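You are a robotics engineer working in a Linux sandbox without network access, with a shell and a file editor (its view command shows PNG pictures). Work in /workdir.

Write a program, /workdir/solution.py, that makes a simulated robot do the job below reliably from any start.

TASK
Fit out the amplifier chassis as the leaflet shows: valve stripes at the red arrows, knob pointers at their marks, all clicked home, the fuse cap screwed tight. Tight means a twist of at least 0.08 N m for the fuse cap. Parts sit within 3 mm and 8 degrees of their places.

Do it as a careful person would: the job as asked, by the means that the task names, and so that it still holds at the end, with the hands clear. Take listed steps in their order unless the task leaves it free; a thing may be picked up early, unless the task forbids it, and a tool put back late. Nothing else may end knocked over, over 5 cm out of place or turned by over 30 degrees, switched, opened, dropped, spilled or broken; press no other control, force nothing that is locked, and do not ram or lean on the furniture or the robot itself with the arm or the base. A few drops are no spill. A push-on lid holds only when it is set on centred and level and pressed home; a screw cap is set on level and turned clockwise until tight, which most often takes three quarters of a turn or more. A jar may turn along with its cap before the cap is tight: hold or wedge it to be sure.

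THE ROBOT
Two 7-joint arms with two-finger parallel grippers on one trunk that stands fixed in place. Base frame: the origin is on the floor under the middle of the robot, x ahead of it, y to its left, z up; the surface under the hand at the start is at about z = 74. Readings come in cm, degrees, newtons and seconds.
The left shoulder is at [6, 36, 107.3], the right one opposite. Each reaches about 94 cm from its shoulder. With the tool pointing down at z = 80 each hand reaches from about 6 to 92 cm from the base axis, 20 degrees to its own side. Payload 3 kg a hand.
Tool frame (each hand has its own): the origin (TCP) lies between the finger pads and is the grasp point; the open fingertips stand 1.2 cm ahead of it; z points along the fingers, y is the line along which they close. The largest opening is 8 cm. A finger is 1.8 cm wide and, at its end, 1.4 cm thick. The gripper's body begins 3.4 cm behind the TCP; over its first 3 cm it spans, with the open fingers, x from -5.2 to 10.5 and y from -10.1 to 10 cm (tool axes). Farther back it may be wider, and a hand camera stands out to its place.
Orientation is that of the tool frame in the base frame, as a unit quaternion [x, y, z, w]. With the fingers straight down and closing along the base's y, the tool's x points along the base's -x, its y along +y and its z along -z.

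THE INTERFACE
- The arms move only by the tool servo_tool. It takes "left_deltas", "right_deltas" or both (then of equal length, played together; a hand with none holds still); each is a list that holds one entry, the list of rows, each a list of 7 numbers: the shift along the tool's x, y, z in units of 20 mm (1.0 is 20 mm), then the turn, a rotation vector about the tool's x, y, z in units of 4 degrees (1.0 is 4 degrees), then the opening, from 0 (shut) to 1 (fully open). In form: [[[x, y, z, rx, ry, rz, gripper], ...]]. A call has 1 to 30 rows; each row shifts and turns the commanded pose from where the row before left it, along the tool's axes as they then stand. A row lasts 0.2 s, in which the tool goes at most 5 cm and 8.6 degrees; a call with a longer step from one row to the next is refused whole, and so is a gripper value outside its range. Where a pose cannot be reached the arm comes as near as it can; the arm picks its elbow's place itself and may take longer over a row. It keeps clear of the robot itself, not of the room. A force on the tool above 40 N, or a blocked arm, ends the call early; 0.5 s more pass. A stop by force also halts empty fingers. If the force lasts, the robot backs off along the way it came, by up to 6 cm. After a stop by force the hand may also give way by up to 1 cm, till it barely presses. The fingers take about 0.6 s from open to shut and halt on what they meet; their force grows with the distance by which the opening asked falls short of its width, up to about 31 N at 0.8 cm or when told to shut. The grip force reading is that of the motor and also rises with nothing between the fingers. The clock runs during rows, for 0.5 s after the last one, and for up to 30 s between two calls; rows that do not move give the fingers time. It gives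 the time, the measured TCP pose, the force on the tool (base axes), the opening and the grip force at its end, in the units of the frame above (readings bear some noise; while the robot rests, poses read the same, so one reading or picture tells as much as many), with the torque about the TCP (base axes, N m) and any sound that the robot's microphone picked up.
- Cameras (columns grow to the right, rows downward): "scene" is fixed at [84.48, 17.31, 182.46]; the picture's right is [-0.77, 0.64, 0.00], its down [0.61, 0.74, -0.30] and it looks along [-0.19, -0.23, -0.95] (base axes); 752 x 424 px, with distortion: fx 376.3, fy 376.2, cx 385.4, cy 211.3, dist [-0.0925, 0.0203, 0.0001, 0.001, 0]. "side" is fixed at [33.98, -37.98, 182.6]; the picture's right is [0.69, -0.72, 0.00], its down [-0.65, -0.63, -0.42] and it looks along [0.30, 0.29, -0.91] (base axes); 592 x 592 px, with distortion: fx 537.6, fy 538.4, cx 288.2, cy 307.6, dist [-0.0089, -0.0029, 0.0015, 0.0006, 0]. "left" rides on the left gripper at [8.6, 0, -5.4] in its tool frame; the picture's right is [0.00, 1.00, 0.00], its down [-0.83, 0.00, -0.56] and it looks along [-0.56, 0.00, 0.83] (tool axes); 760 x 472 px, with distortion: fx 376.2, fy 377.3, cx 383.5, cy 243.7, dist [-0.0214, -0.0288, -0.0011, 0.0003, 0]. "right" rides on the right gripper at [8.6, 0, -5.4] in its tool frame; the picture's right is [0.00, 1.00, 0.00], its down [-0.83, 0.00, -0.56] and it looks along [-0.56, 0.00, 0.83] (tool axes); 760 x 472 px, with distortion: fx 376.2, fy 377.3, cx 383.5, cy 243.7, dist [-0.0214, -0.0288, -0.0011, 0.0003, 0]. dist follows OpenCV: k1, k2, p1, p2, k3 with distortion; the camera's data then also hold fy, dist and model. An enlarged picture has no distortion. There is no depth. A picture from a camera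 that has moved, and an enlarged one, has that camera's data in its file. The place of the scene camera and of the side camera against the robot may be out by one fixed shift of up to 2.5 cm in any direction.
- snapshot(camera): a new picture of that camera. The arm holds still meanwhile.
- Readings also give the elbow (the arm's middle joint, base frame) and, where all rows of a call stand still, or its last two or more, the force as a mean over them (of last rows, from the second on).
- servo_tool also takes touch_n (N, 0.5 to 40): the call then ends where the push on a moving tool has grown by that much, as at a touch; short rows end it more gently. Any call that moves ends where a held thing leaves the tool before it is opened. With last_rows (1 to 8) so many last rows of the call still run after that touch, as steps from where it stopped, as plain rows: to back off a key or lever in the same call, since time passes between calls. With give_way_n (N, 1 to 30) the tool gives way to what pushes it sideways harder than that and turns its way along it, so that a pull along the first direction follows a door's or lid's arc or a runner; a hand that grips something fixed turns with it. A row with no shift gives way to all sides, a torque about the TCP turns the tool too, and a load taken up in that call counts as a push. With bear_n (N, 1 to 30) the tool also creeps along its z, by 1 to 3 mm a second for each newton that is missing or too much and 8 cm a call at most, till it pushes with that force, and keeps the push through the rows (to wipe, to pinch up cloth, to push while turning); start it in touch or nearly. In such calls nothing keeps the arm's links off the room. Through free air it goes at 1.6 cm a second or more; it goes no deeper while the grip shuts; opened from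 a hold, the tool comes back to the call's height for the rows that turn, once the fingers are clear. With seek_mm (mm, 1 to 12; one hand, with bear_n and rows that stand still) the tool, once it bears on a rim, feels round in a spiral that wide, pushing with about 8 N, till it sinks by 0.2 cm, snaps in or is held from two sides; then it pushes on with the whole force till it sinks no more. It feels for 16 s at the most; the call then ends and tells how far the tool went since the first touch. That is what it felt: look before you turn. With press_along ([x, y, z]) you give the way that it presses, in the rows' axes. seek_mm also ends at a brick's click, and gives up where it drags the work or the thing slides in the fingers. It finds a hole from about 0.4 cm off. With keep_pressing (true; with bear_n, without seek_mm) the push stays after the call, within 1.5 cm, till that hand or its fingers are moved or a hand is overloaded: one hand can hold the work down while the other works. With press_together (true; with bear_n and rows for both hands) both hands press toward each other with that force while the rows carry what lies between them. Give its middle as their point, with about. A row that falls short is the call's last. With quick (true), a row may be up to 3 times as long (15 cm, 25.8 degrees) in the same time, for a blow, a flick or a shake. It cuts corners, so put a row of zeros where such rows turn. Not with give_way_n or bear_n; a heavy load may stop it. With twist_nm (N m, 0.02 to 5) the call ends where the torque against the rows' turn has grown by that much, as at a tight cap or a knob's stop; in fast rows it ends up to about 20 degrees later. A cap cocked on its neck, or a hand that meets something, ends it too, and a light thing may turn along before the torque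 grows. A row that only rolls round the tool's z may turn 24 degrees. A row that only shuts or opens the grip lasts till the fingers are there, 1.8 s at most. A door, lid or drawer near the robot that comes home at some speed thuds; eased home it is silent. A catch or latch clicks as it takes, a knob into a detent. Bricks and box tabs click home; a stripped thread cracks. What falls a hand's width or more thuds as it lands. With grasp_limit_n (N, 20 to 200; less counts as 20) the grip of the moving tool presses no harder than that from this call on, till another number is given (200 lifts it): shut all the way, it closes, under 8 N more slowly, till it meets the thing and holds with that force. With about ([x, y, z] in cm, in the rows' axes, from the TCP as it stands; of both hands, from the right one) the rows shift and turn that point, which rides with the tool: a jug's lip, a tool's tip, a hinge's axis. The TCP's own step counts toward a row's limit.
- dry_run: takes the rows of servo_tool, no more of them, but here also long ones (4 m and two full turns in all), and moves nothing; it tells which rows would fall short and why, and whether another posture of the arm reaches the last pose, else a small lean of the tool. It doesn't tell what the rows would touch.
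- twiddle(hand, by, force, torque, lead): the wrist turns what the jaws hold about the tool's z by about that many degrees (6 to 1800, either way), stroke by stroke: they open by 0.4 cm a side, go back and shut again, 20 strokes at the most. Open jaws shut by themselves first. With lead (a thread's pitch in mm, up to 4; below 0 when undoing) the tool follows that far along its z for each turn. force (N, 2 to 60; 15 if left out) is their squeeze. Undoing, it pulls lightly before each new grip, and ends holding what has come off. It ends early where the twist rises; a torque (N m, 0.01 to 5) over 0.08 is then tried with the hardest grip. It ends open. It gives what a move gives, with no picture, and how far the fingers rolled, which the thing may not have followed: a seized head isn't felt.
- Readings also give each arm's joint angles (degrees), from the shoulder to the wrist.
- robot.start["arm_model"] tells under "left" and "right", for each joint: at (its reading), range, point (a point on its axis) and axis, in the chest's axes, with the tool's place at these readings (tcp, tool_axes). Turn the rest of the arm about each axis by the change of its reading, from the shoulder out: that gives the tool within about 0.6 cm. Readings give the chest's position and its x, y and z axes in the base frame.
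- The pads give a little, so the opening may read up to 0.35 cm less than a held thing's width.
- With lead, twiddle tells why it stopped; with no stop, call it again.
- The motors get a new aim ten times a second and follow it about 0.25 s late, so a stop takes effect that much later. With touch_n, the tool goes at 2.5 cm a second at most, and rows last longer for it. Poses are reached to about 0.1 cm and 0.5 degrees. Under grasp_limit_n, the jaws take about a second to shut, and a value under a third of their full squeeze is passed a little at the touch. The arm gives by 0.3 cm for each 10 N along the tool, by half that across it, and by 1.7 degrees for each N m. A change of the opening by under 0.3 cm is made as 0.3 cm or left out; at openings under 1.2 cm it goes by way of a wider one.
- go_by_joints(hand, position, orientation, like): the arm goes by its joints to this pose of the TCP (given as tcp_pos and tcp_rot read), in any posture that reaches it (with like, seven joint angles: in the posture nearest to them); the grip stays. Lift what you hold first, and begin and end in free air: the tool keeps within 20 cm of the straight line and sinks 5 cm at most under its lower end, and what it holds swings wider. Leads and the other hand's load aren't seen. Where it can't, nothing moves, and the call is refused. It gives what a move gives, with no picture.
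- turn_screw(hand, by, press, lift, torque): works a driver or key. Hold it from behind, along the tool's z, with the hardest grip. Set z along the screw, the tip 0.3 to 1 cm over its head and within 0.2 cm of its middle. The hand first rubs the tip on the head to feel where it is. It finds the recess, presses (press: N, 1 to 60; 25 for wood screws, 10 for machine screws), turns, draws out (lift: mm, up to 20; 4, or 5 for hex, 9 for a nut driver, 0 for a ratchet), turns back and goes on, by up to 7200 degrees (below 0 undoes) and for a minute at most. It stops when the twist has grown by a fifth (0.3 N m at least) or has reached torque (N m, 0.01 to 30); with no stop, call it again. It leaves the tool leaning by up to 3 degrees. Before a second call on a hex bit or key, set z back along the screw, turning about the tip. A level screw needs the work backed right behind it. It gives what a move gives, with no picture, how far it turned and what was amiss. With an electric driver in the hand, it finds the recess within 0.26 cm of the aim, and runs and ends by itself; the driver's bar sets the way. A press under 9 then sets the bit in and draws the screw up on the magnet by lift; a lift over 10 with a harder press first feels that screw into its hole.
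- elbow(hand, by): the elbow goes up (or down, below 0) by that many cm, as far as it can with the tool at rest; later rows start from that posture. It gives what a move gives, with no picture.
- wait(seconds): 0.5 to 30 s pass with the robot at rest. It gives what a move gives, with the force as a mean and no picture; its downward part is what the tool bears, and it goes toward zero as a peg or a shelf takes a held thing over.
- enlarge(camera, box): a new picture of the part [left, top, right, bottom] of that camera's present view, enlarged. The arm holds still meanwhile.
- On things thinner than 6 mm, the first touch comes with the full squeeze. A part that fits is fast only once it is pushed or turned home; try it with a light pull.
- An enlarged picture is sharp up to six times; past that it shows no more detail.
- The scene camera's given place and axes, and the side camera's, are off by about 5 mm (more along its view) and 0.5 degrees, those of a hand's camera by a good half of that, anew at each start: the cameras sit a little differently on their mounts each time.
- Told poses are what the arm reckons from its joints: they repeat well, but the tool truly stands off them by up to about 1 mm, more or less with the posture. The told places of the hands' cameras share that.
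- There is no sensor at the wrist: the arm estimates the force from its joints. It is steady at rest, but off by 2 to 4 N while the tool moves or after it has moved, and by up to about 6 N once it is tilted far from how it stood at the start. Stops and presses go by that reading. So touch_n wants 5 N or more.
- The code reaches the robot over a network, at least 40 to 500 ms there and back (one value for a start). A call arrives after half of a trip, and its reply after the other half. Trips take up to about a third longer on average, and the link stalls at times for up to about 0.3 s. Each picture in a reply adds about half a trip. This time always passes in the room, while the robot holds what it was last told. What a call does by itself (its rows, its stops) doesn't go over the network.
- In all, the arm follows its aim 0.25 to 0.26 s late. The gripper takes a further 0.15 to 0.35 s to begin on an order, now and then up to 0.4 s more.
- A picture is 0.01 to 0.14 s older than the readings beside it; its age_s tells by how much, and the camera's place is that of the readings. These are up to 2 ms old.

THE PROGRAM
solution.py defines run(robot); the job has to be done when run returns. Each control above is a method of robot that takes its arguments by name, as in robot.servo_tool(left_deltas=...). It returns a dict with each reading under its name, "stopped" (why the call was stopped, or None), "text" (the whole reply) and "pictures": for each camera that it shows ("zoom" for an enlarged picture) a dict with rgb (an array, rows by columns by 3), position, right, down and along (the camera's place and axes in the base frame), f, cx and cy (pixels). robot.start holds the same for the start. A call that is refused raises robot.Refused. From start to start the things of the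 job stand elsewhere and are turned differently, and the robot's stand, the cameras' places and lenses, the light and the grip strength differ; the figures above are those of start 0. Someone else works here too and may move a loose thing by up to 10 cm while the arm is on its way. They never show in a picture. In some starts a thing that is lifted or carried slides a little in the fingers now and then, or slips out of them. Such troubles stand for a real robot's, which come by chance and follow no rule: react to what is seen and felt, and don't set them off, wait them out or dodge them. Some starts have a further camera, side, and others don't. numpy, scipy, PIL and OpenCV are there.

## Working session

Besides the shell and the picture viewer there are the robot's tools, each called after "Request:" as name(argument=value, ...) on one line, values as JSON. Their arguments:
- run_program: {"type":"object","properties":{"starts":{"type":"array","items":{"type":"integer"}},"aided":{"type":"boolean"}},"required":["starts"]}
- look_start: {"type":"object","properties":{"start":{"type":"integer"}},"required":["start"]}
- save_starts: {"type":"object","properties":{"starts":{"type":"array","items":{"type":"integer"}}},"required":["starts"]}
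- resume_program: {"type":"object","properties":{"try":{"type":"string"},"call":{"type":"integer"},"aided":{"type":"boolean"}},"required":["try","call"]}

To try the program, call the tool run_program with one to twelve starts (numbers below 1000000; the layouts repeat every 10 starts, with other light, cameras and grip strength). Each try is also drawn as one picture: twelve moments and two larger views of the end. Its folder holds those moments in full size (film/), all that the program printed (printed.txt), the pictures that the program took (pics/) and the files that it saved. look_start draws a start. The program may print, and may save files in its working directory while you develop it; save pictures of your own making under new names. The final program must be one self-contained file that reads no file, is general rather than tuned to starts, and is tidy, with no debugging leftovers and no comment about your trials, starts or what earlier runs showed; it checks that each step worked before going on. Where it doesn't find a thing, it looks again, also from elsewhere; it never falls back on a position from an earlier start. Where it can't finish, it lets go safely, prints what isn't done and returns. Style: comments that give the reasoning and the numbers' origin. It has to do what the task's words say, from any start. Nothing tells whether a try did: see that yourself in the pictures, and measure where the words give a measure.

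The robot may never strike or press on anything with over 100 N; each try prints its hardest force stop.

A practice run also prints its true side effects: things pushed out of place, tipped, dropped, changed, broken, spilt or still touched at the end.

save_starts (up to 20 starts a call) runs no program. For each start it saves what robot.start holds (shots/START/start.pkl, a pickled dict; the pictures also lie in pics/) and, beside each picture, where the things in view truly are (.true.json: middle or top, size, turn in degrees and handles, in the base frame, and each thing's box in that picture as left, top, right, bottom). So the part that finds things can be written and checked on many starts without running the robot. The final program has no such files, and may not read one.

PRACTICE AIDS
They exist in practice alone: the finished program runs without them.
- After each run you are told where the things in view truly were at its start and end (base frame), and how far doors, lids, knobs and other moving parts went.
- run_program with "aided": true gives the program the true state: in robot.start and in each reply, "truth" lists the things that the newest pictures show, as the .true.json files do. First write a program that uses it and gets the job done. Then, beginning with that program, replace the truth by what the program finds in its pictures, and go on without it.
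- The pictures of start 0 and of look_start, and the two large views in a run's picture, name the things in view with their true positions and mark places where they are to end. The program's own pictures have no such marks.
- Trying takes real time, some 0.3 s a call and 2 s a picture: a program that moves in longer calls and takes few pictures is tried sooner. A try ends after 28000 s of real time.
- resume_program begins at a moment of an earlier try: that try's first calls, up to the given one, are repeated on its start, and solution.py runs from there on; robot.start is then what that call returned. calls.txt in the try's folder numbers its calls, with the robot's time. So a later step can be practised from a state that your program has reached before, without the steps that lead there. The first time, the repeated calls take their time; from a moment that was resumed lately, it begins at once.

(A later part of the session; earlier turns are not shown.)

```bash
cd /workdir; cat dev/env.py dev/t.py dev/plan_t.py dev/t2.py dev/collect.py dev/look.py dev/mont.py
```

```text
import sys,glob,time; sys.path.insert(0,'/workdir/dev')
from data import load,RUNS
from mont import mont
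for f in sorted(glob.glob('/workdir/src/[0-9]*.py')): exec(compile(open(f).read(),f,'exec'))
class FakeArm:
    def __init__(s,side): s.side=side; s.mount=np.eye(4); s.white=np.ones(3); s.tool=None
def views_of(s):
    M,T=load(s); arms={k:FakeArm(k) for k in('left','right')}; V=[]
    for m in M:
        v=View(m['pic'],arms[m['side']],m['target']); v.tag=m['tag']; v.tool=m['tool']; v.file=m['file']; v.target=m['target']
        for sg in(-1,1): v.hide(carry(m['tool'],np.r_[corners((-1.1,1.1),(sg*3.9,sg*5.6),(1.35,-1)),corners((-1.3,1.3),(sg*3.9,sg*7),(-3.5,-2))]))
        V.append(v)
    return V,T,arms
def draw(v,items,gain=1.0):
    im=np.ascontiguousarray((255*np.clip(v.rgb[:,:,::-1]*gain/255.,0,1)**0.8).astype(np.uint8))
    for shape,pose,*c in items:
        X,T,w=v.outline(shape,pose[None])
        for u in v.project(X[0][w[0]>0]):
            if abs(u).max()<3000: cv2.circle(im,(int(u[0]*16),int(u[1]*16)),20,c[0] if c else (0,255,0),-1,cv2.LINE_AA,4)
    return im
def crop(v,im,X,cm,size=260):
    u=v.project(np.array([X]))[0]; h=cm*v.f/norm(X-place_of(v.camera))/2; k=size/(2*h)
    return cv2.warpAffine(im,np.array([[k,0,-(u[0]-h)*k],[0,k,-(u[1]-h)*k]]),(size,size),flags=cv2.INTER_AREA if k<1 else cv2.INTER_CUBIC)
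import os; DEBUG=os.environ.get('DEBUG')
exec(open("/workdir/dev/env.py").read())
import pickle
np.set_printoptions(precision=1,suppress=True,linewidth=200)
for s in map(int,sys.argv[1:]):
    t0=time.time()
    V,T,arms=views_of(s); C=np.array([t['centre'] for t in T if 'chassis' in t['name']][0]); C[2]=79.3
    ch=calibrate([v for v in V if v.tag=='cal'],frame(place=C),list(arms.values()))
    B=Bench(ch); S=[v for v in V if v.tag=='survey']
    B.find_furniture(S+[v for v in V if v.tag=='wide']); t1=time.time()
    F=B.find_parts(S,[q.kind for q in SEATS],place_of(ch)+[-4,-3,0],(27,52))
    print('\nstart',s,round(t1-t0),round(time.time()-t1),len(F),len(B.holders))
    for p in F:
        t=min(T,key=lambda t:norm(p.place-t['centre'])); ok=norm(p.place-t["centre"])<0.2 and abs(p.tilt-t['tilt'])<8 and t['name'][:3] in (p.kind.name[:3],'gla')
        if (not ok and (p.tilt>1 or p.kind.name[:4] not in ("yell","whit","fuse"))) or p.score<0.6: print('  ',p.kind.name.ljust(17),round(p.score,2),p.place-C,round(p.tilt),round(float(bearing(axis_of(p.pose)))),*((t['name'],t['tilt'],p.place-t['centre']) if norm(p.place-t['centre'])<1.5 else ()))
    W=[q.kind for q in SEATS]; [W.remove(p.kind) for p in F]; print('   missing',[k.name for k in W],'rest',{k:(float(round(a,2)),b) for k,(a,b) in B.rest.items() if a>0.35})
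    pickle.dump((ch,[(p.kind.name,p.pose) for p in F],B.ground,B.fixed,B.bare,[(HOLDERS.index(h),p) for h,p in B.holders],B.leaflet),open(f'/workdir/dev/world{s}.pkl','wb'))
exec(open("/workdir/dev/env.py").read())
import pickle
np.set_printoptions(precision=1,suppress=True,linewidth=200)
KINDS={q.kind.name:q.kind for q in SEATS}
class R: start=pickle.load(open(sorted(glob.glob('/workdir/shots/*/start.pkl'))[0],'rb'))
def world(s):
    ch,F,ground,fixed,bare,H,leaf=pickle.load(open(f'/workdir/dev/world{s}.pkl','rb'))
    B=Bench(ch); B.ground,B.fixed,B.bare,B.leaflet=ground,fixed,bare,leaf; B.holders=[(HOLDERS[i],p) for i,p in H]
    B.parts=[Part(KINDS[n],p) for n,p in F]; return B
def simulate(B,rng,verbose=True):
    arms=[Arm(R,'left'),Arm(R,'right')]; out=[]
    for p in B.parts:
        p.pose=p.pose@frame(yawed(rng.uniform(0,360))); p.marked=p.tilt<45
    for seat in SEATS:
        line=seat.kind.name[:8]+':'
        for hop in range(5):
            P=min((Planner(B,arms,p,seat) for p in B.parts if p.kind is seat.kind and not p.seat),key=lambda P:P.taking.min()+DETOUR*(P.part.tilt>6))
            m=P.best()
            if m is None: line+=f' FAIL {P.part.place-place_of(B.chassis)} tilt {P.part.tilt:.0f} take {P.taking.min():.1f} seat {P.seating.min():.1f}'; P.part.pose=seat.pose(B.chassis); P.part.seat=seat; break
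            p=P.part; lean=lambda T:angle_between(axis_of(T),-UP)
            p.pose=m.end@np.linalg.inv(m.start)@p.pose; p.marked=p.tilt<45
            line+=f' {m.arm.side[0]}{lean(m.start):.0f}/{lean(m.end):.0f}'+('E' if m.width>4 else '')+('s' if m.opening-m.width<0.9 else '')+f'({m.cost:.0f})'+('_' if p.tilt>45 else '')
            if m.seat: p.seat=seat; p.pose=seat.pose(B.chassis); break
        out.append(line)
    return out
if __name__=='__main__':
  for s in map(int,sys.argv[1:]):
    t0=time.time(); B=world(s); have=[p.kind for p in B.parts]
    if len(have)<18: print('start',s,'incomplete'); continue
    print('start',s,' | '.join(simulate(B,np.random.default_rng(s))),round(time.time()-t0),flush=True)
exec(open("/workdir/dev/plan_t.py").read().rsplit("if __name__",1)[0])
np.set_printoptions(precision=2,suppress=True,linewidth=200)
ims=[]
for s,at in ((0,(3.7,24.7)),(9,(3.9,23.2)),(3,(3.7,25.5)),(5,(-0.9,18)),(8,(-0.3,17.6)),(3,(13.3,24.1)),(5,(13.6,23.9)),(6,(3.7,23.4)),(8,(11.6,-23))):
    B=world(s); c=place_of(B.chassis); p=min(B.parts,key=lambda p:norm((p.place-c)[:2]-at))
    if p.kind is SMALL_VALVE: B.parts=[q for q in B.parts if q is p or 'valve' not in q.kind.name]
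    if p.kind is OUTPUT_VALVE: B.parts=[q for q in B.parts if q is p or q.kind is not OUTPUT_VALVE]
    arms=[Arm(R,'left'),Arm(R,'right')]; P=Planner(B,arms,p,SEATS[0]); g=P.grasps; room=P.room
    tools=(P.pose@g.poses).reshape(-1,4,4); op=np.broadcast_to(g.openings,g.poses.shape[:2]).ravel(); gi=np.arange(len(tools))%len(g.costs)
    lean,roll=angle_between(axis_of(tools),-UP),np.abs(angle_between(tools[:,:3,1],UP)-90); m=(lean<61)&(roll<31); tools,op,gi,lean,roll=tools[m],op[m],gi[m],lean[m],roll[m]
    it=np.zeros(MAP_SIZE,np.float32); raise_over(it,p.kind,p.pose)
    F=carry(tools,fingers(op)); Bd=carry(tools,BODY)
    f=(F[...,2]-room.grown[...,0][cells_of(F)]).min(1); fi=(F[...,2]-it[cells_of(F)]).min(1); b=(Bd[...,2]-room.grown[...,1][cells_of(Bd)]).min(1)-0.1
    st=np.min([np.maximum(a.posture(tools)[0],a.posture(shifted(tools,7*UP))[0]) for a in arms],0)
    w=np.minimum(np.minimum(f,fi),b)-100*~np.isfinite(st); print(s,p.kind.name,p.place-c,axis_of(p.pose))
    for k in np.argsort(-w)[:3]: print('   f %.2f it %.2f body %.2f strain %.2f lean %.0f roll %.0f w %.1f op %.1f cost %.1f'%(f[k],fi[k],b[k],st[k],lean[k],roll[k],g.widths[gi[k]],op[k],g.costs[gi[k]]),place_of(tools[k])-c)
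    k=w.argmax(); H=np.maximum(room.heights,it); i,j=cells_of(p.place); im=cv2.applyColorMap(((H[i-60:i+60,j-60:j+60]-74)*28).clip(0,255).astype(np.uint8),cv2.COLORMAP_JET); im=cv2.resize(im,None,fx=3,fy=3,interpolation=0)
    for X in np.r_[F[k][F[k][:,2]<place_of(tools[k])[2]+0.5],Bd[k][:68]]: u=((X[:2]-CORNER)/CELL-[i-60,j-60]+0.5)*3; cv2.circle(im,(int(u[1]),int(u[0])),1,(255,255,255),-1)
    ims.append(im[::-1,::-1].copy())
cv2.imwrite('pics/a.png',mont(ims,5))
import pickle
def run(robot):
    arms={s:Arm(robot,s) for s in('left','right')}
    C=np.array([t['centre'] for t in robot.start['truth'] if 'chassis' in t['name']][0],float); C[2]=79.3
    meta=[]
    def shot(a,tag,target,az,slant,dist,width):
        target=np.array(target,float)
        for extra in (0,5,10,15,20,25):
            T=a.viewpoint(target,bearing(target-a.shoulder)+az,slant+extra,dist)
            if a.posture(T)[0]<70.5: break
        a.glide(T); r=a.picture(target,width)
        meta.append(dict(tag=tag,side=a.side,tool=a.tool,opening=a.reply[a.side+'_opening'],target=target,joints=a.reply[a.side+'_joint angles'],model=[float(v) for v in a.posture(T)],goal=T,truth=r.get('truth')))
    park={s:frame(DOWN,[38,48*arms[s].sign,108]) for s in arms}
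    arms['right'].glide(park['right'])
    for s,a in arms.items():
        shot(a,'wide',[68,8*a.sign,79],0,25,42,200)
        t=C+[0,4*a.sign,0]
        for az,slant,d in ((0,8,28),(0,45,28),(65,35,27),(-65,35,27)): shot(a,'cal',t,az,slant,d,30)
        ys=(26,43) if s=='left' else (-28,-46)
        cells=[(-21,8 if s=='left' else -10),(-21,ys[0]),(-21,ys[1]),(-4,ys[1]),(-4,ys[0]),(13,ys[0]),(13,ys[1])]
        for az,cs in((45,cells),(-45,cells[::-1])):
            for c in cs: shot(a,'survey',[C[0]+c[0],C[1]+c[1],75.5],az,22,38,36)
        a.glide(park[s])
    pickle.dump(dict(meta=meta,truth=robot.start['truth']),open('meta.pkl','wb'))
exec(open("/workdir/dev/env.py").read())
import pickle
KINDS={q.kind.name:q.kind for q in SEATS}
def setup(s):
    V,T,arms=views_of(s); C=np.array([t['centre'] for t in T if 'chassis' in t['name']][0]); C[2]=79.3
    ch=calibrate([v for v in V if v.tag=='cal'],frame(place=C),list(arms.values()))
    W=pickle.load(open(f'/workdir/dev/world{s}.pkl','rb'))
    return [v for v in V if v.tag=='survey'],T,C,[Part(KINDS[n],p) for n,p in W[1]]
if __name__=='__main__':
    ims=[]
    for a in sys.argv[1:]:
        s,x,y,z,cm=map(float,a.split(',')); V,T,C,F=setup(int(s)); X=C+[x,y,z]
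        L=sorted([v for v in V if v.shows(X[None])[0]],key=lambda v:norm(v.project(X[None])[0]-[380,236]))[:5]
        row=[crop(v,draw(v,[(p.kind.shape,p.pose) for p in F],1.2),X,cm,300) for v in L]
        ims+=row+[np.zeros((300,300,3),np.uint8)]*(5-len(row))
    cv2.imwrite('/workdir/pics/a.png',mont(ims,5))
#!/usr/bin/env python3
"""mont.py out cols scale files..."""
import sys,cv2,numpy as np,os
def mont(ims,cols,labels=None):
    h=max(i.shape[0] for i in ims);w=max(i.shape[1] for i in ims)
    rows=(len(ims)+cols-1)//cols
    out=np.zeros((rows*h,cols*w,3),np.uint8)
    for k,i in enumerate(ims):
        if i.ndim==2: i=cv2.cvtColor(i,cv2.COLOR_GRAY2BGR)
        y,x=k//cols*h,k%cols*w
        out[y:y+i.shape[0],x:x+i.shape[1]]=i
        if labels: cv2.putText(out,labels[k],(x+3,y+14),0,0.45,(0,255,255),1)
    return out
if __name__=='__main__':
    out,cols,sc=sys.argv[1],int(sys.argv[2]),float(sys.argv[3]); fs=sys.argv[4:]
    ims=[cv2.imread(f) for f in fs]
    if sc!=1: ims=[cv2.resize(i,None,fx=sc,fy=sc,interpolation=cv2.INTER_AREA) for i in ims]
    cv2.imwrite(out,mont(ims,cols,[os.path.basename(f)[:-4] for f in fs]))
```

View /workdir/start0/pics/000_scene.png

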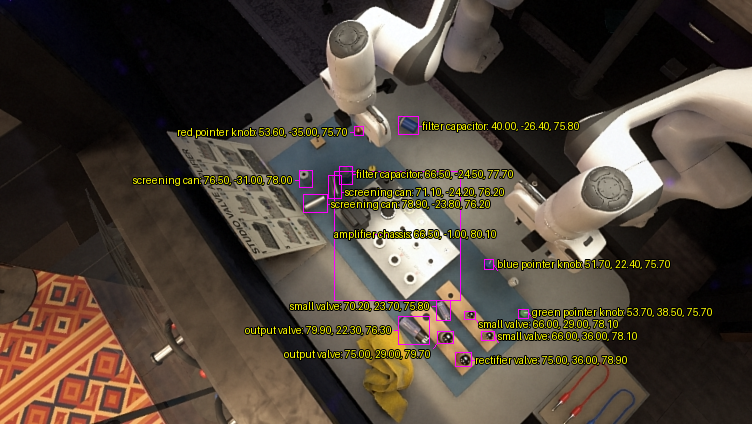

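```bash
cd /workdir; cat solution.py | head -30; ls runs; cat runs/014_start*/printed.txt | head -5; cat dev/data.py; sed -n 1,60p runs/009_start2/printed.txt | cut -c1-260; ls runs/009_start2
```

```text
"""Fit out the valve amplifier chassis.

Lengths are in cm, angles in degrees, forces in N.  A pose is a 4 x 4 matrix in the base frame.
"""
import itertools
from dataclasses import dataclass, field

import cv2
import numpy as np
from scipy.spatial.transform import Rotation

# ---------------------------------------------------------------------------------------------
# Geometry (most helpers take stacks of vectors or poses as well as single ones)
# ---------------------------------------------------------------------------------------------

UP = np.array([0.0, 0.0, 1.0])
DOWN = np.diag([-1.0, 1.0, -1.0])  # tool axes with the fingers down, closing along the base's y


def norm(v):
    return np.linalg.norm(v, axis=-1)


def unit(v):
    return v / np.maximum(norm(v), 1e-9)[..., None]


def dot(a, b):
    return np.sum(a * b, axis=-1)

002_start2
003_start2
004_start2
005_start2
006_start2
007_start7
008_start0
009_start2
010_start2
011_start2
012_start2
013_start3
014_start0
014_start1
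014_start11
014_start14
014_start17
014_start2
014_start4
014_start5
014_start6
014_start7
014_start8
014_start9
import pickle,glob,json,cv2,numpy as np
RUNS={int(d.split('start')[1]):d for d in sorted(glob.glob('/workdir/runs/01[34]_start*'))}
def load(s):
    d=RUNS[s]; M=pickle.load(open(d+'/meta.pkl','rb')); fs=sorted(glob.glob(d+'/pics/*zoom.png'))
    assert len(fs)==len(M['meta'])
    for m,f in zip(M['meta'],fs):
        j=json.load(open(f[:-4]+'.json')); j['rgb']=cv2.imread(f)[:,:,::-1].copy(); m['pic']=j; m['file']=f
    T={}
    for t in M['truth']+[t for m in M['meta'] for t in (m['truth'] or [])]: T.setdefault((t['name'],round(t['centre'][0]/2),round(t['centre'][1]/2)),t)
    return M['meta'],list(T.values())
--- fuse
grip       t=7.8 p=[71.02, -40.04, 77.96] yaw=-0.1 F=[-2.5, 0.2, 2.1] M=[0.19, -0.18, -0.08] o=0.53 g=30.7 
lifted     t=9.7 p=[70.98, -39.96, 87.94] yaw=-0.1 F=[0.0, 0.1, 0.1] M=[0.23, -0.01, -0.06] o=0.53 g=31.2 
above      t=13.7 p=[64.02, -14.59, 85.41] yaw=-0.0 F=[0.5, -0.2, 2.1] M=[0.09, 0.12, -0.16] o=0.53 g=31.2 
seek       t=21.9 p=[63.82, -14.54, 82.84] yaw=-0.2 F=[0.5, 0.5, 0.9] M=[0.19, -0.13, -0.05] o=0.53 g=30.8 ['the right tool went since the first touch: [-0.15, -0.01, 0.01]', 'stopped in row 5 (right hand): it sank and bears again, or is held from two sides; t
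bear       t=24.0 p=[63.86, -14.52, 82.84] yaw=-0.2 F=[-8.1, -3.5, 19.7] M=[0.14, 0.03, -0.16] o=0.53 g=30.7 
open       t=25.9 p=[63.85, -14.53, 82.83] yaw=-0.1 F=[-1.2, -1.1, 0.5] M=[0.36, -0.25, 0.08] o=1.83 g=0.1 
--- cap
grip       t=36.7 p=[65.14, -50.41, 75.71] yaw=-0.0 F=[-0.9, -1.2, 1.1] M=[0.16, -0.16, 0.0] o=2.27 g=30.8 
lifted     t=39.2 p=[65.2, -50.52, 90.01] yaw=0.0 F=[0.4, -0.9, 0.5] M=[0.17, 0.04, 0.02] o=2.27 g=30.8 
above      t=43.3 p=[64.08, -14.55, 85.05] yaw=-0.0 F=[-0.7, -1.8, 2.3] M=[0.28, 0.07, 0.08] o=2.27 g=30.9 
seek       t=52.8 p=[63.82, -14.48, 82.82] yaw=0.1 F=[2.1, -2.4, 3.1] M=[0.48, 0.11, -0.05] o=2.27 g=31.4 ['the right tool went since the first touch: [-0.28, 0.05, -0.5]', 'stopped in row 5 (right hand): it sank and bears again, or is held from two sides; the
twiddle    t=59.5 p=[63.81, -14.51, 82.81] yaw=-59.8 F=[0.1, -0.2, 1.7] M=[0.33, -0.17, 0.09] o=3.57 g=0.1 ['fingers rolled: 60.0', 'strokes: 1']
twiddle    t=73.4 p=[63.89, -14.52, 82.75] yaw=-58.8 F=[0.2, -0.6, 0.7] M=[0.09, 0.05, -0.01] o=3.63 g=0.1 ['fingers rolled: 60.0', 'strokes: 2']
twiddle    t=88.0 p=[63.89, -14.5, 82.69] yaw=-58.2 F=[-0.6, -0.6, 2.5] M=[0.25, -0.08, -0.13] o=3.65 g=0.0 ['fingers rolled: 60.0', 'strokes: 2']
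twiddle    t=102.5 p=[63.87, -14.47, 82.65] yaw=-56.9 F=[-0.2, -0.9, 2.1] M=[0.27, 0.03, 0.14] o=3.7 g=0.1 ['fingers rolled: 60.0', 'strokes: 2']
twiddle    t=116.5 p=[63.88, -14.5, 82.61] yaw=-55.9 F=[0.6, -0.3, 2.4] M=[0.2, -0.02, 0.13] o=3.63 g=0.1 ['fingers rolled: 60.0', 'strokes: 2']
twiddle    t=123.3 p=[63.88, -14.5, 82.57] yaw=-115.8 F=[-1.7, -1.8, 1.5] M=[0.45, -0.17, 0.04] o=3.74 g=0.0 ['fingers rolled: 60.0', 'strokes: 1']
twiddle    t=137.1 p=[63.85, -14.49, 82.5] yaw=-114.8 F=[-1.7, -0.9, 2.5] M=[0.24, -0.3, 0.02] o=3.65 g=0.1 ['fingers rolled: 60.0', 'strokes: 1']
twiddle    t=150.8 p=[63.84, -14.51, 82.45] yaw=-113.7 F=[0.6, 0.8, 2.2] M=[0.15, 0.02, -0.18] o=3.7 g=0.0 ['fingers rolled: 60.0', 'strokes: 1']
twiddle    t=164.6 p=[63.86, -14.54, 82.43] yaw=-112.8 F=[-1.0, 0.0, 2.4] M=[0.19, -0.09, -0.01] o=3.61 g=0.1 ['fingers rolled: 60.0', 'strokes: 1']
twiddle    t=178.6 p=[63.87, -14.5, 82.44] yaw=-112.2 F=[-0.8, 0.4, 2.3] M=[0.15, -0.01, 0.06] o=3.65 g=0.0 ['fingers rolled: 60.0', 'strokes: 1']
twiddle    t=192.7 p=[63.86, -14.52, 82.45] yaw=-111.1 F=[-1.2, -1.3, 1.8] M=[0.32, -0.1, -0.03] o=3.72 g=0.0 ['fingers rolled: 60.0', 'strokes: 1']
twiddle    t=206.7 p=[63.89, -14.45, 82.47] yaw=-110.4 F=[-0.5, 0.0, 2.2] M=[0.19, -0.12, 0.04] o=3.72 g=0.1 ['fingers rolled: 60.0', 'strokes: 1']
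calls.txt
film
film.png
pics
printed.txt
solution.py
```

```bash
cd /workdir; for d in 010 011 012; do echo == $d; cut -c1-250 runs/${d}_start2/printed.txt | tail -22; done; tail -30 runs/012_start2/solution.py; grep -h -i "seek\|snap" runs/00[4-8]*/printed.txt | cut -c1-420 | head -30
```

```text
== 010
1.2 z=82.50 yaw=-89.8 Fz=10.7 Mz=-0.2 o=2.33 
1.3 z=82.49 yaw=-119.8 Fz=9.6 Mz=-0.11 o=2.31 
open z=82.49 yaw=-119.9 Fz=1.9 Mz=-0.11 o=3.61 
shut z=82.12 yaw=-0.0 Fz=0.2 Mz=-0.02 o=2.35 
2.0 z=82.10 yaw=-29.7 Fz=7.2 Mz=-0.07 o=2.35 
2.1 z=82.08 yaw=-59.9 Fz=8.6 Mz=0.02 o=2.35 
2.2 z=82.07 yaw=-89.6 Fz=5.4 Mz=-0.07 o=2.35 
2.3 z=82.06 yaw=-119.7 Fz=7.0 Mz=-0.03 o=2.35 
open z=82.05 yaw=-119.8 Fz=1.4 Mz=-0.06 o=3.65 
shut z=81.74 yaw=0.2 Fz=1.2 Mz=-0.22 o=2.27 
3.0 z=81.72 yaw=-29.9 Fz=8.1 Mz=-0.07 o=2.27 
3.1 z=81.70 yaw=-59.7 Fz=7.0 Mz=-0.09 o=2.27 
3.2 z=81.65 yaw=-89.6 Fz=10.0 Mz=-0.22 o=2.27 
3.3 z=81.64 yaw=-119.6 Fz=7.6 Mz=-0.09 o=2.27 
open z=81.64 yaw=-119.6 Fz=2.3 Mz=-0.11 o=3.57 
shut z=81.30 yaw=0.2 Fz=0.7 Mz=-0.02 o=2.33 
4.0 z=81.28 yaw=-29.8 Fz=8.7 Mz=0.01 o=2.33 
4.1 z=81.26 yaw=-59.7 Fz=5.7 Mz=0.06 o=2.33 
4.2 z=81.25 yaw=-89.7 Fz=8.1 Mz=0.02 o=2.33 
4.3 z=81.23 yaw=-119.5 Fz=7.0 Mz=0.05 o=2.33 
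open z=81.23 yaw=-119.5 Fz=1.4 Mz=0.06 o=3.63 
shut z=80.90 yaw=0.2 Fz=1.6 Mz=-0.08 o=2.33 
== 011
0 [0.02, -0.04, 0.13, 0.05] z=82.76 yaw=-119.5 Fz=-1.0 Mz=0.05 o=2.27 
1 [0.02, -0.15, 0.0, -0.09] z=82.76 yaw=-120.1 Fz=1.9 Mz=-0.09 o=2.31 
2 [-0.08, 0.09, -0.15, 0.02] z=82.78 yaw=-120.0 Fz=1.5 Mz=0.02 o=2.31 
3 [0.04, -0.02, 0.0, 0.01] z=82.76 yaw=-119.7 Fz=2.1 Mz=0.01 o=2.27 
4 [0.04, -0.13, -0.05, 0.09] z=82.76 yaw=-119.8 Fz=1.6 Mz=0.09 o=2.31 
5 [-0.01, 0.1, 0.06, 0.14] z=82.78 yaw=-119.3 Fz=1.1 Mz=0.14 o=2.31 
6 [0.11, 0.13, 0.34, 0.19] z=82.79 yaw=-119.3 Fz=2.3 Mz=0.19 o=2.31 
7 [-0.05, 0.05, 0.2, 0.16] z=82.82 yaw=-119.3 Fz=0.9 Mz=0.16 o=2.31 
8 [0.02, 0.33, 0.19, 0.34] z=82.81 yaw=-119.5 Fz=1.4 Mz=0.34 o=2.31 
9 [0.03, 0.04, 0.3, 0.03] z=82.81 yaw=-119.2 Fz=2.5 Mz=0.03 o=2.31 
10 [0.1, 0.18, 0.07, 0.27] z=82.79 yaw=-119.3 Fz=1.8 Mz=0.27 o=2.31 
11 [0.09, 0.25, 0.43, 0.16] z=82.80 yaw=-119.2 Fz=2.0 Mz=0.16 o=2.31 
== 012
0 z=82.76 yaw=-56.3 Mz=-0.01 o=2.27 ['stopped in row 13 (right hand): the torque grew by the amount asked; t']
1 z=82.74 yaw=-69.9 Mz=0.11 o=2.33 
2 z=82.80 yaw=-6.2 Mz=-0.19 o=2.33 ['stopped in row 3 (right hand): the torque grew by the amount asked; th']
3 z=82.78 yaw=-62.9 Mz=0.07 o=2.31 ['stopped in row 13 (right hand): the torque grew by the amount asked; t']
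4 z=82.77 yaw=-69.9 Mz=-0.07 o=2.33 
5 z=82.78 yaw=-7.9 Mz=-0.02 o=2.33 ['stopped in row 3 (right hand): the torque grew by the amount asked; th']
6 z=82.76 yaw=-70.0 Mz=0.02 o=2.33 
7 z=82.78 yaw=-5.0 Mz=-0.03 o=2.33 ['stopped in row 3 (right hand): the torque grew by the amount asked; th']
8 z=82.76 yaw=-69.6 Mz=-0.06 o=2.31 
9 z=82.82 yaw=-13.6 Mz=0.11 o=2.31 ['stopped in row 4 (right hand): the torque grew by the amount asked; th']
10 z=82.83 yaw=-12.6 Mz=-0.12 o=2.25 ['stopped in row 4 (right hand): the torque grew by the amount asked; th']
11 z=82.81 yaw=-70.2 Mz=-0.13 o=2.31 
12 z=82.85 yaw=-14.5 Mz=0.02 o=2.29 ['stopped in row 4 (right hand): the torque grew by the amount asked; th']
13 z=82.84 yaw=-69.8 Mz=-0.14 o=2.31 
twiddle z=82.81 yaw=-90.3 Mz=-0.07 o=3.74 ['fingers rolled: 90.0', 'strokes: 2']
None
twiddle z=82.82 yaw=-30.6 Mz=-0.09 o=3.7 ['fingers rolled: 37.0', 'strokes: 2', 'stopped: the twist at the wrist rose to the torque asked for']
the twist at the wrist rose to the torque asked for
twiddle z=82.79 yaw=-37.1 Mz=-0.04 o=3.65 ['fingers rolled: 2.0', 'strokes: 2', 'stopped: the twist at the wrist rose to the torque asked for']
the twist at the wrist rose to the torque asked for
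exec(open('/workdir/dev/base.py').read())
def run(robot):
    b=B(robot); h='right'
    b.last=robot.wait(seconds=0.5)
    def short(tag):
        r=b.last; p,R=pose(r,h); yaw=np.degrees(np.arctan2(-R[1,0],-R[0,0]))
        extra=[l[:70] for l in r['text'].split('\n') if not l.startswith(('left_','right_','chest','clock','left joints','right joints'))]
        print(tag,f"z={p[2]:.2f} yaw={yaw:.1f} Mz={r[h+'_moment'][2]} o={r[h+'_opening']}",extra or ''); return yaw
    for s in range(14):
        b.last=robot.servo_tool(right_deltas=[[[0,0,0,0,0,1.25,0]]*14],twist_nm=0.12); yaw=short(f'{s}')
        b.last=robot.servo_tool(right_deltas=[[[0,0,0,0,0,0,0.45]]])
        b.last=robot.servo_tool(right_deltas=[[[0,0,0,0,0,yaw/40,0.45]]*10])
        robot.enlarge(camera=h,box=[230,260,530,446])
        b.last=robot.servo_tool(right_deltas=[[[0,0,0,0,0,0,0]]])
    for i in range(3):
        b.last=robot.twiddle(hand=h,by=90,force=15,torque=0.15,lead=1.5); short('twiddle'); print(b.last['stopped'])
bear20     t=21.7 p=[77.28, 1.51, 86.95] yaw=-0.0 F=[-0.8, 0.4, 13.2] M=[-0.06, 0.22, 0.05] o=2.75 g=29.6 ['heard: snap']
seek       t=121.7 p=[76.49, -4.66, 86.45] yaw=5.1 F=[-1.2, 1.7, 8.6] M=[-0.17, -0.01, -0.1] o=2.73 g=30.2 ['left hand out of reach, approached as far as the arm can: row 5 (row 5: the arm is stretched; short by 0.0 cm and 0.0 degrees)', 'the left tool went since the first touch: [0.11, 0.1, -0.01]']
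bear20     t=145.3 p=[69.73, 1.48, 83.8] yaw=0.2 F=[-5.2, 3.3, 15.6] M=[-0.01, 0.08, -0.06] o=1.97 g=30.1 ['heard: snap']
turn       t=23.0 p=[72.3, 4.94, 86.85] yaw=15.3 F=[-3.6, 3.4, 24.0] M=[-0.08, 0.39, 0.14] o=2.75 g=31.0 ['heard: snap']
--- rectifier, 2.5 mm off, seek
seek       t=51.5 p=[72.07, -1.67, 85.36] yaw=-0.0 F=[0.9, 0.1, 2.1] M=[0.01, 0.18, -0.01] o=2.73 g=31.0 ['the left tool went since the first touch: [-0.13, -0.43, -1.08]', 'heard: snap', 'stopped in row 5 (left hand): it sank and bears again, or is held from two sides; the commanded pose is now the measured one']
--- small, 1.5 mm off, no seek
bear20     t=116.8 p=[64.74, -0.49, 84.37] yaw=-0.1 F=[-5.7, -4.7, 20.7] M=[-0.11, 0.2, 0.2] o=2.73 g=30.7 ['heard: snap']
bear20     t=141.3 p=[64.78, -13.42, 83.85] yaw=-0.0 F=[-3.5, 0.5, 19.1] M=[-0.15, 0.12, 0.15] o=3.45 g=30.7 ['heard: snap']
bear28     t=192.3 p=[59.26, 12.03, 80.93] yaw=0.0 F=[-8.2, -9.1, 27.5] M=[-0.11, 0.21, 0.21] o=2.23 g=30.7 ['heard: snap']
```

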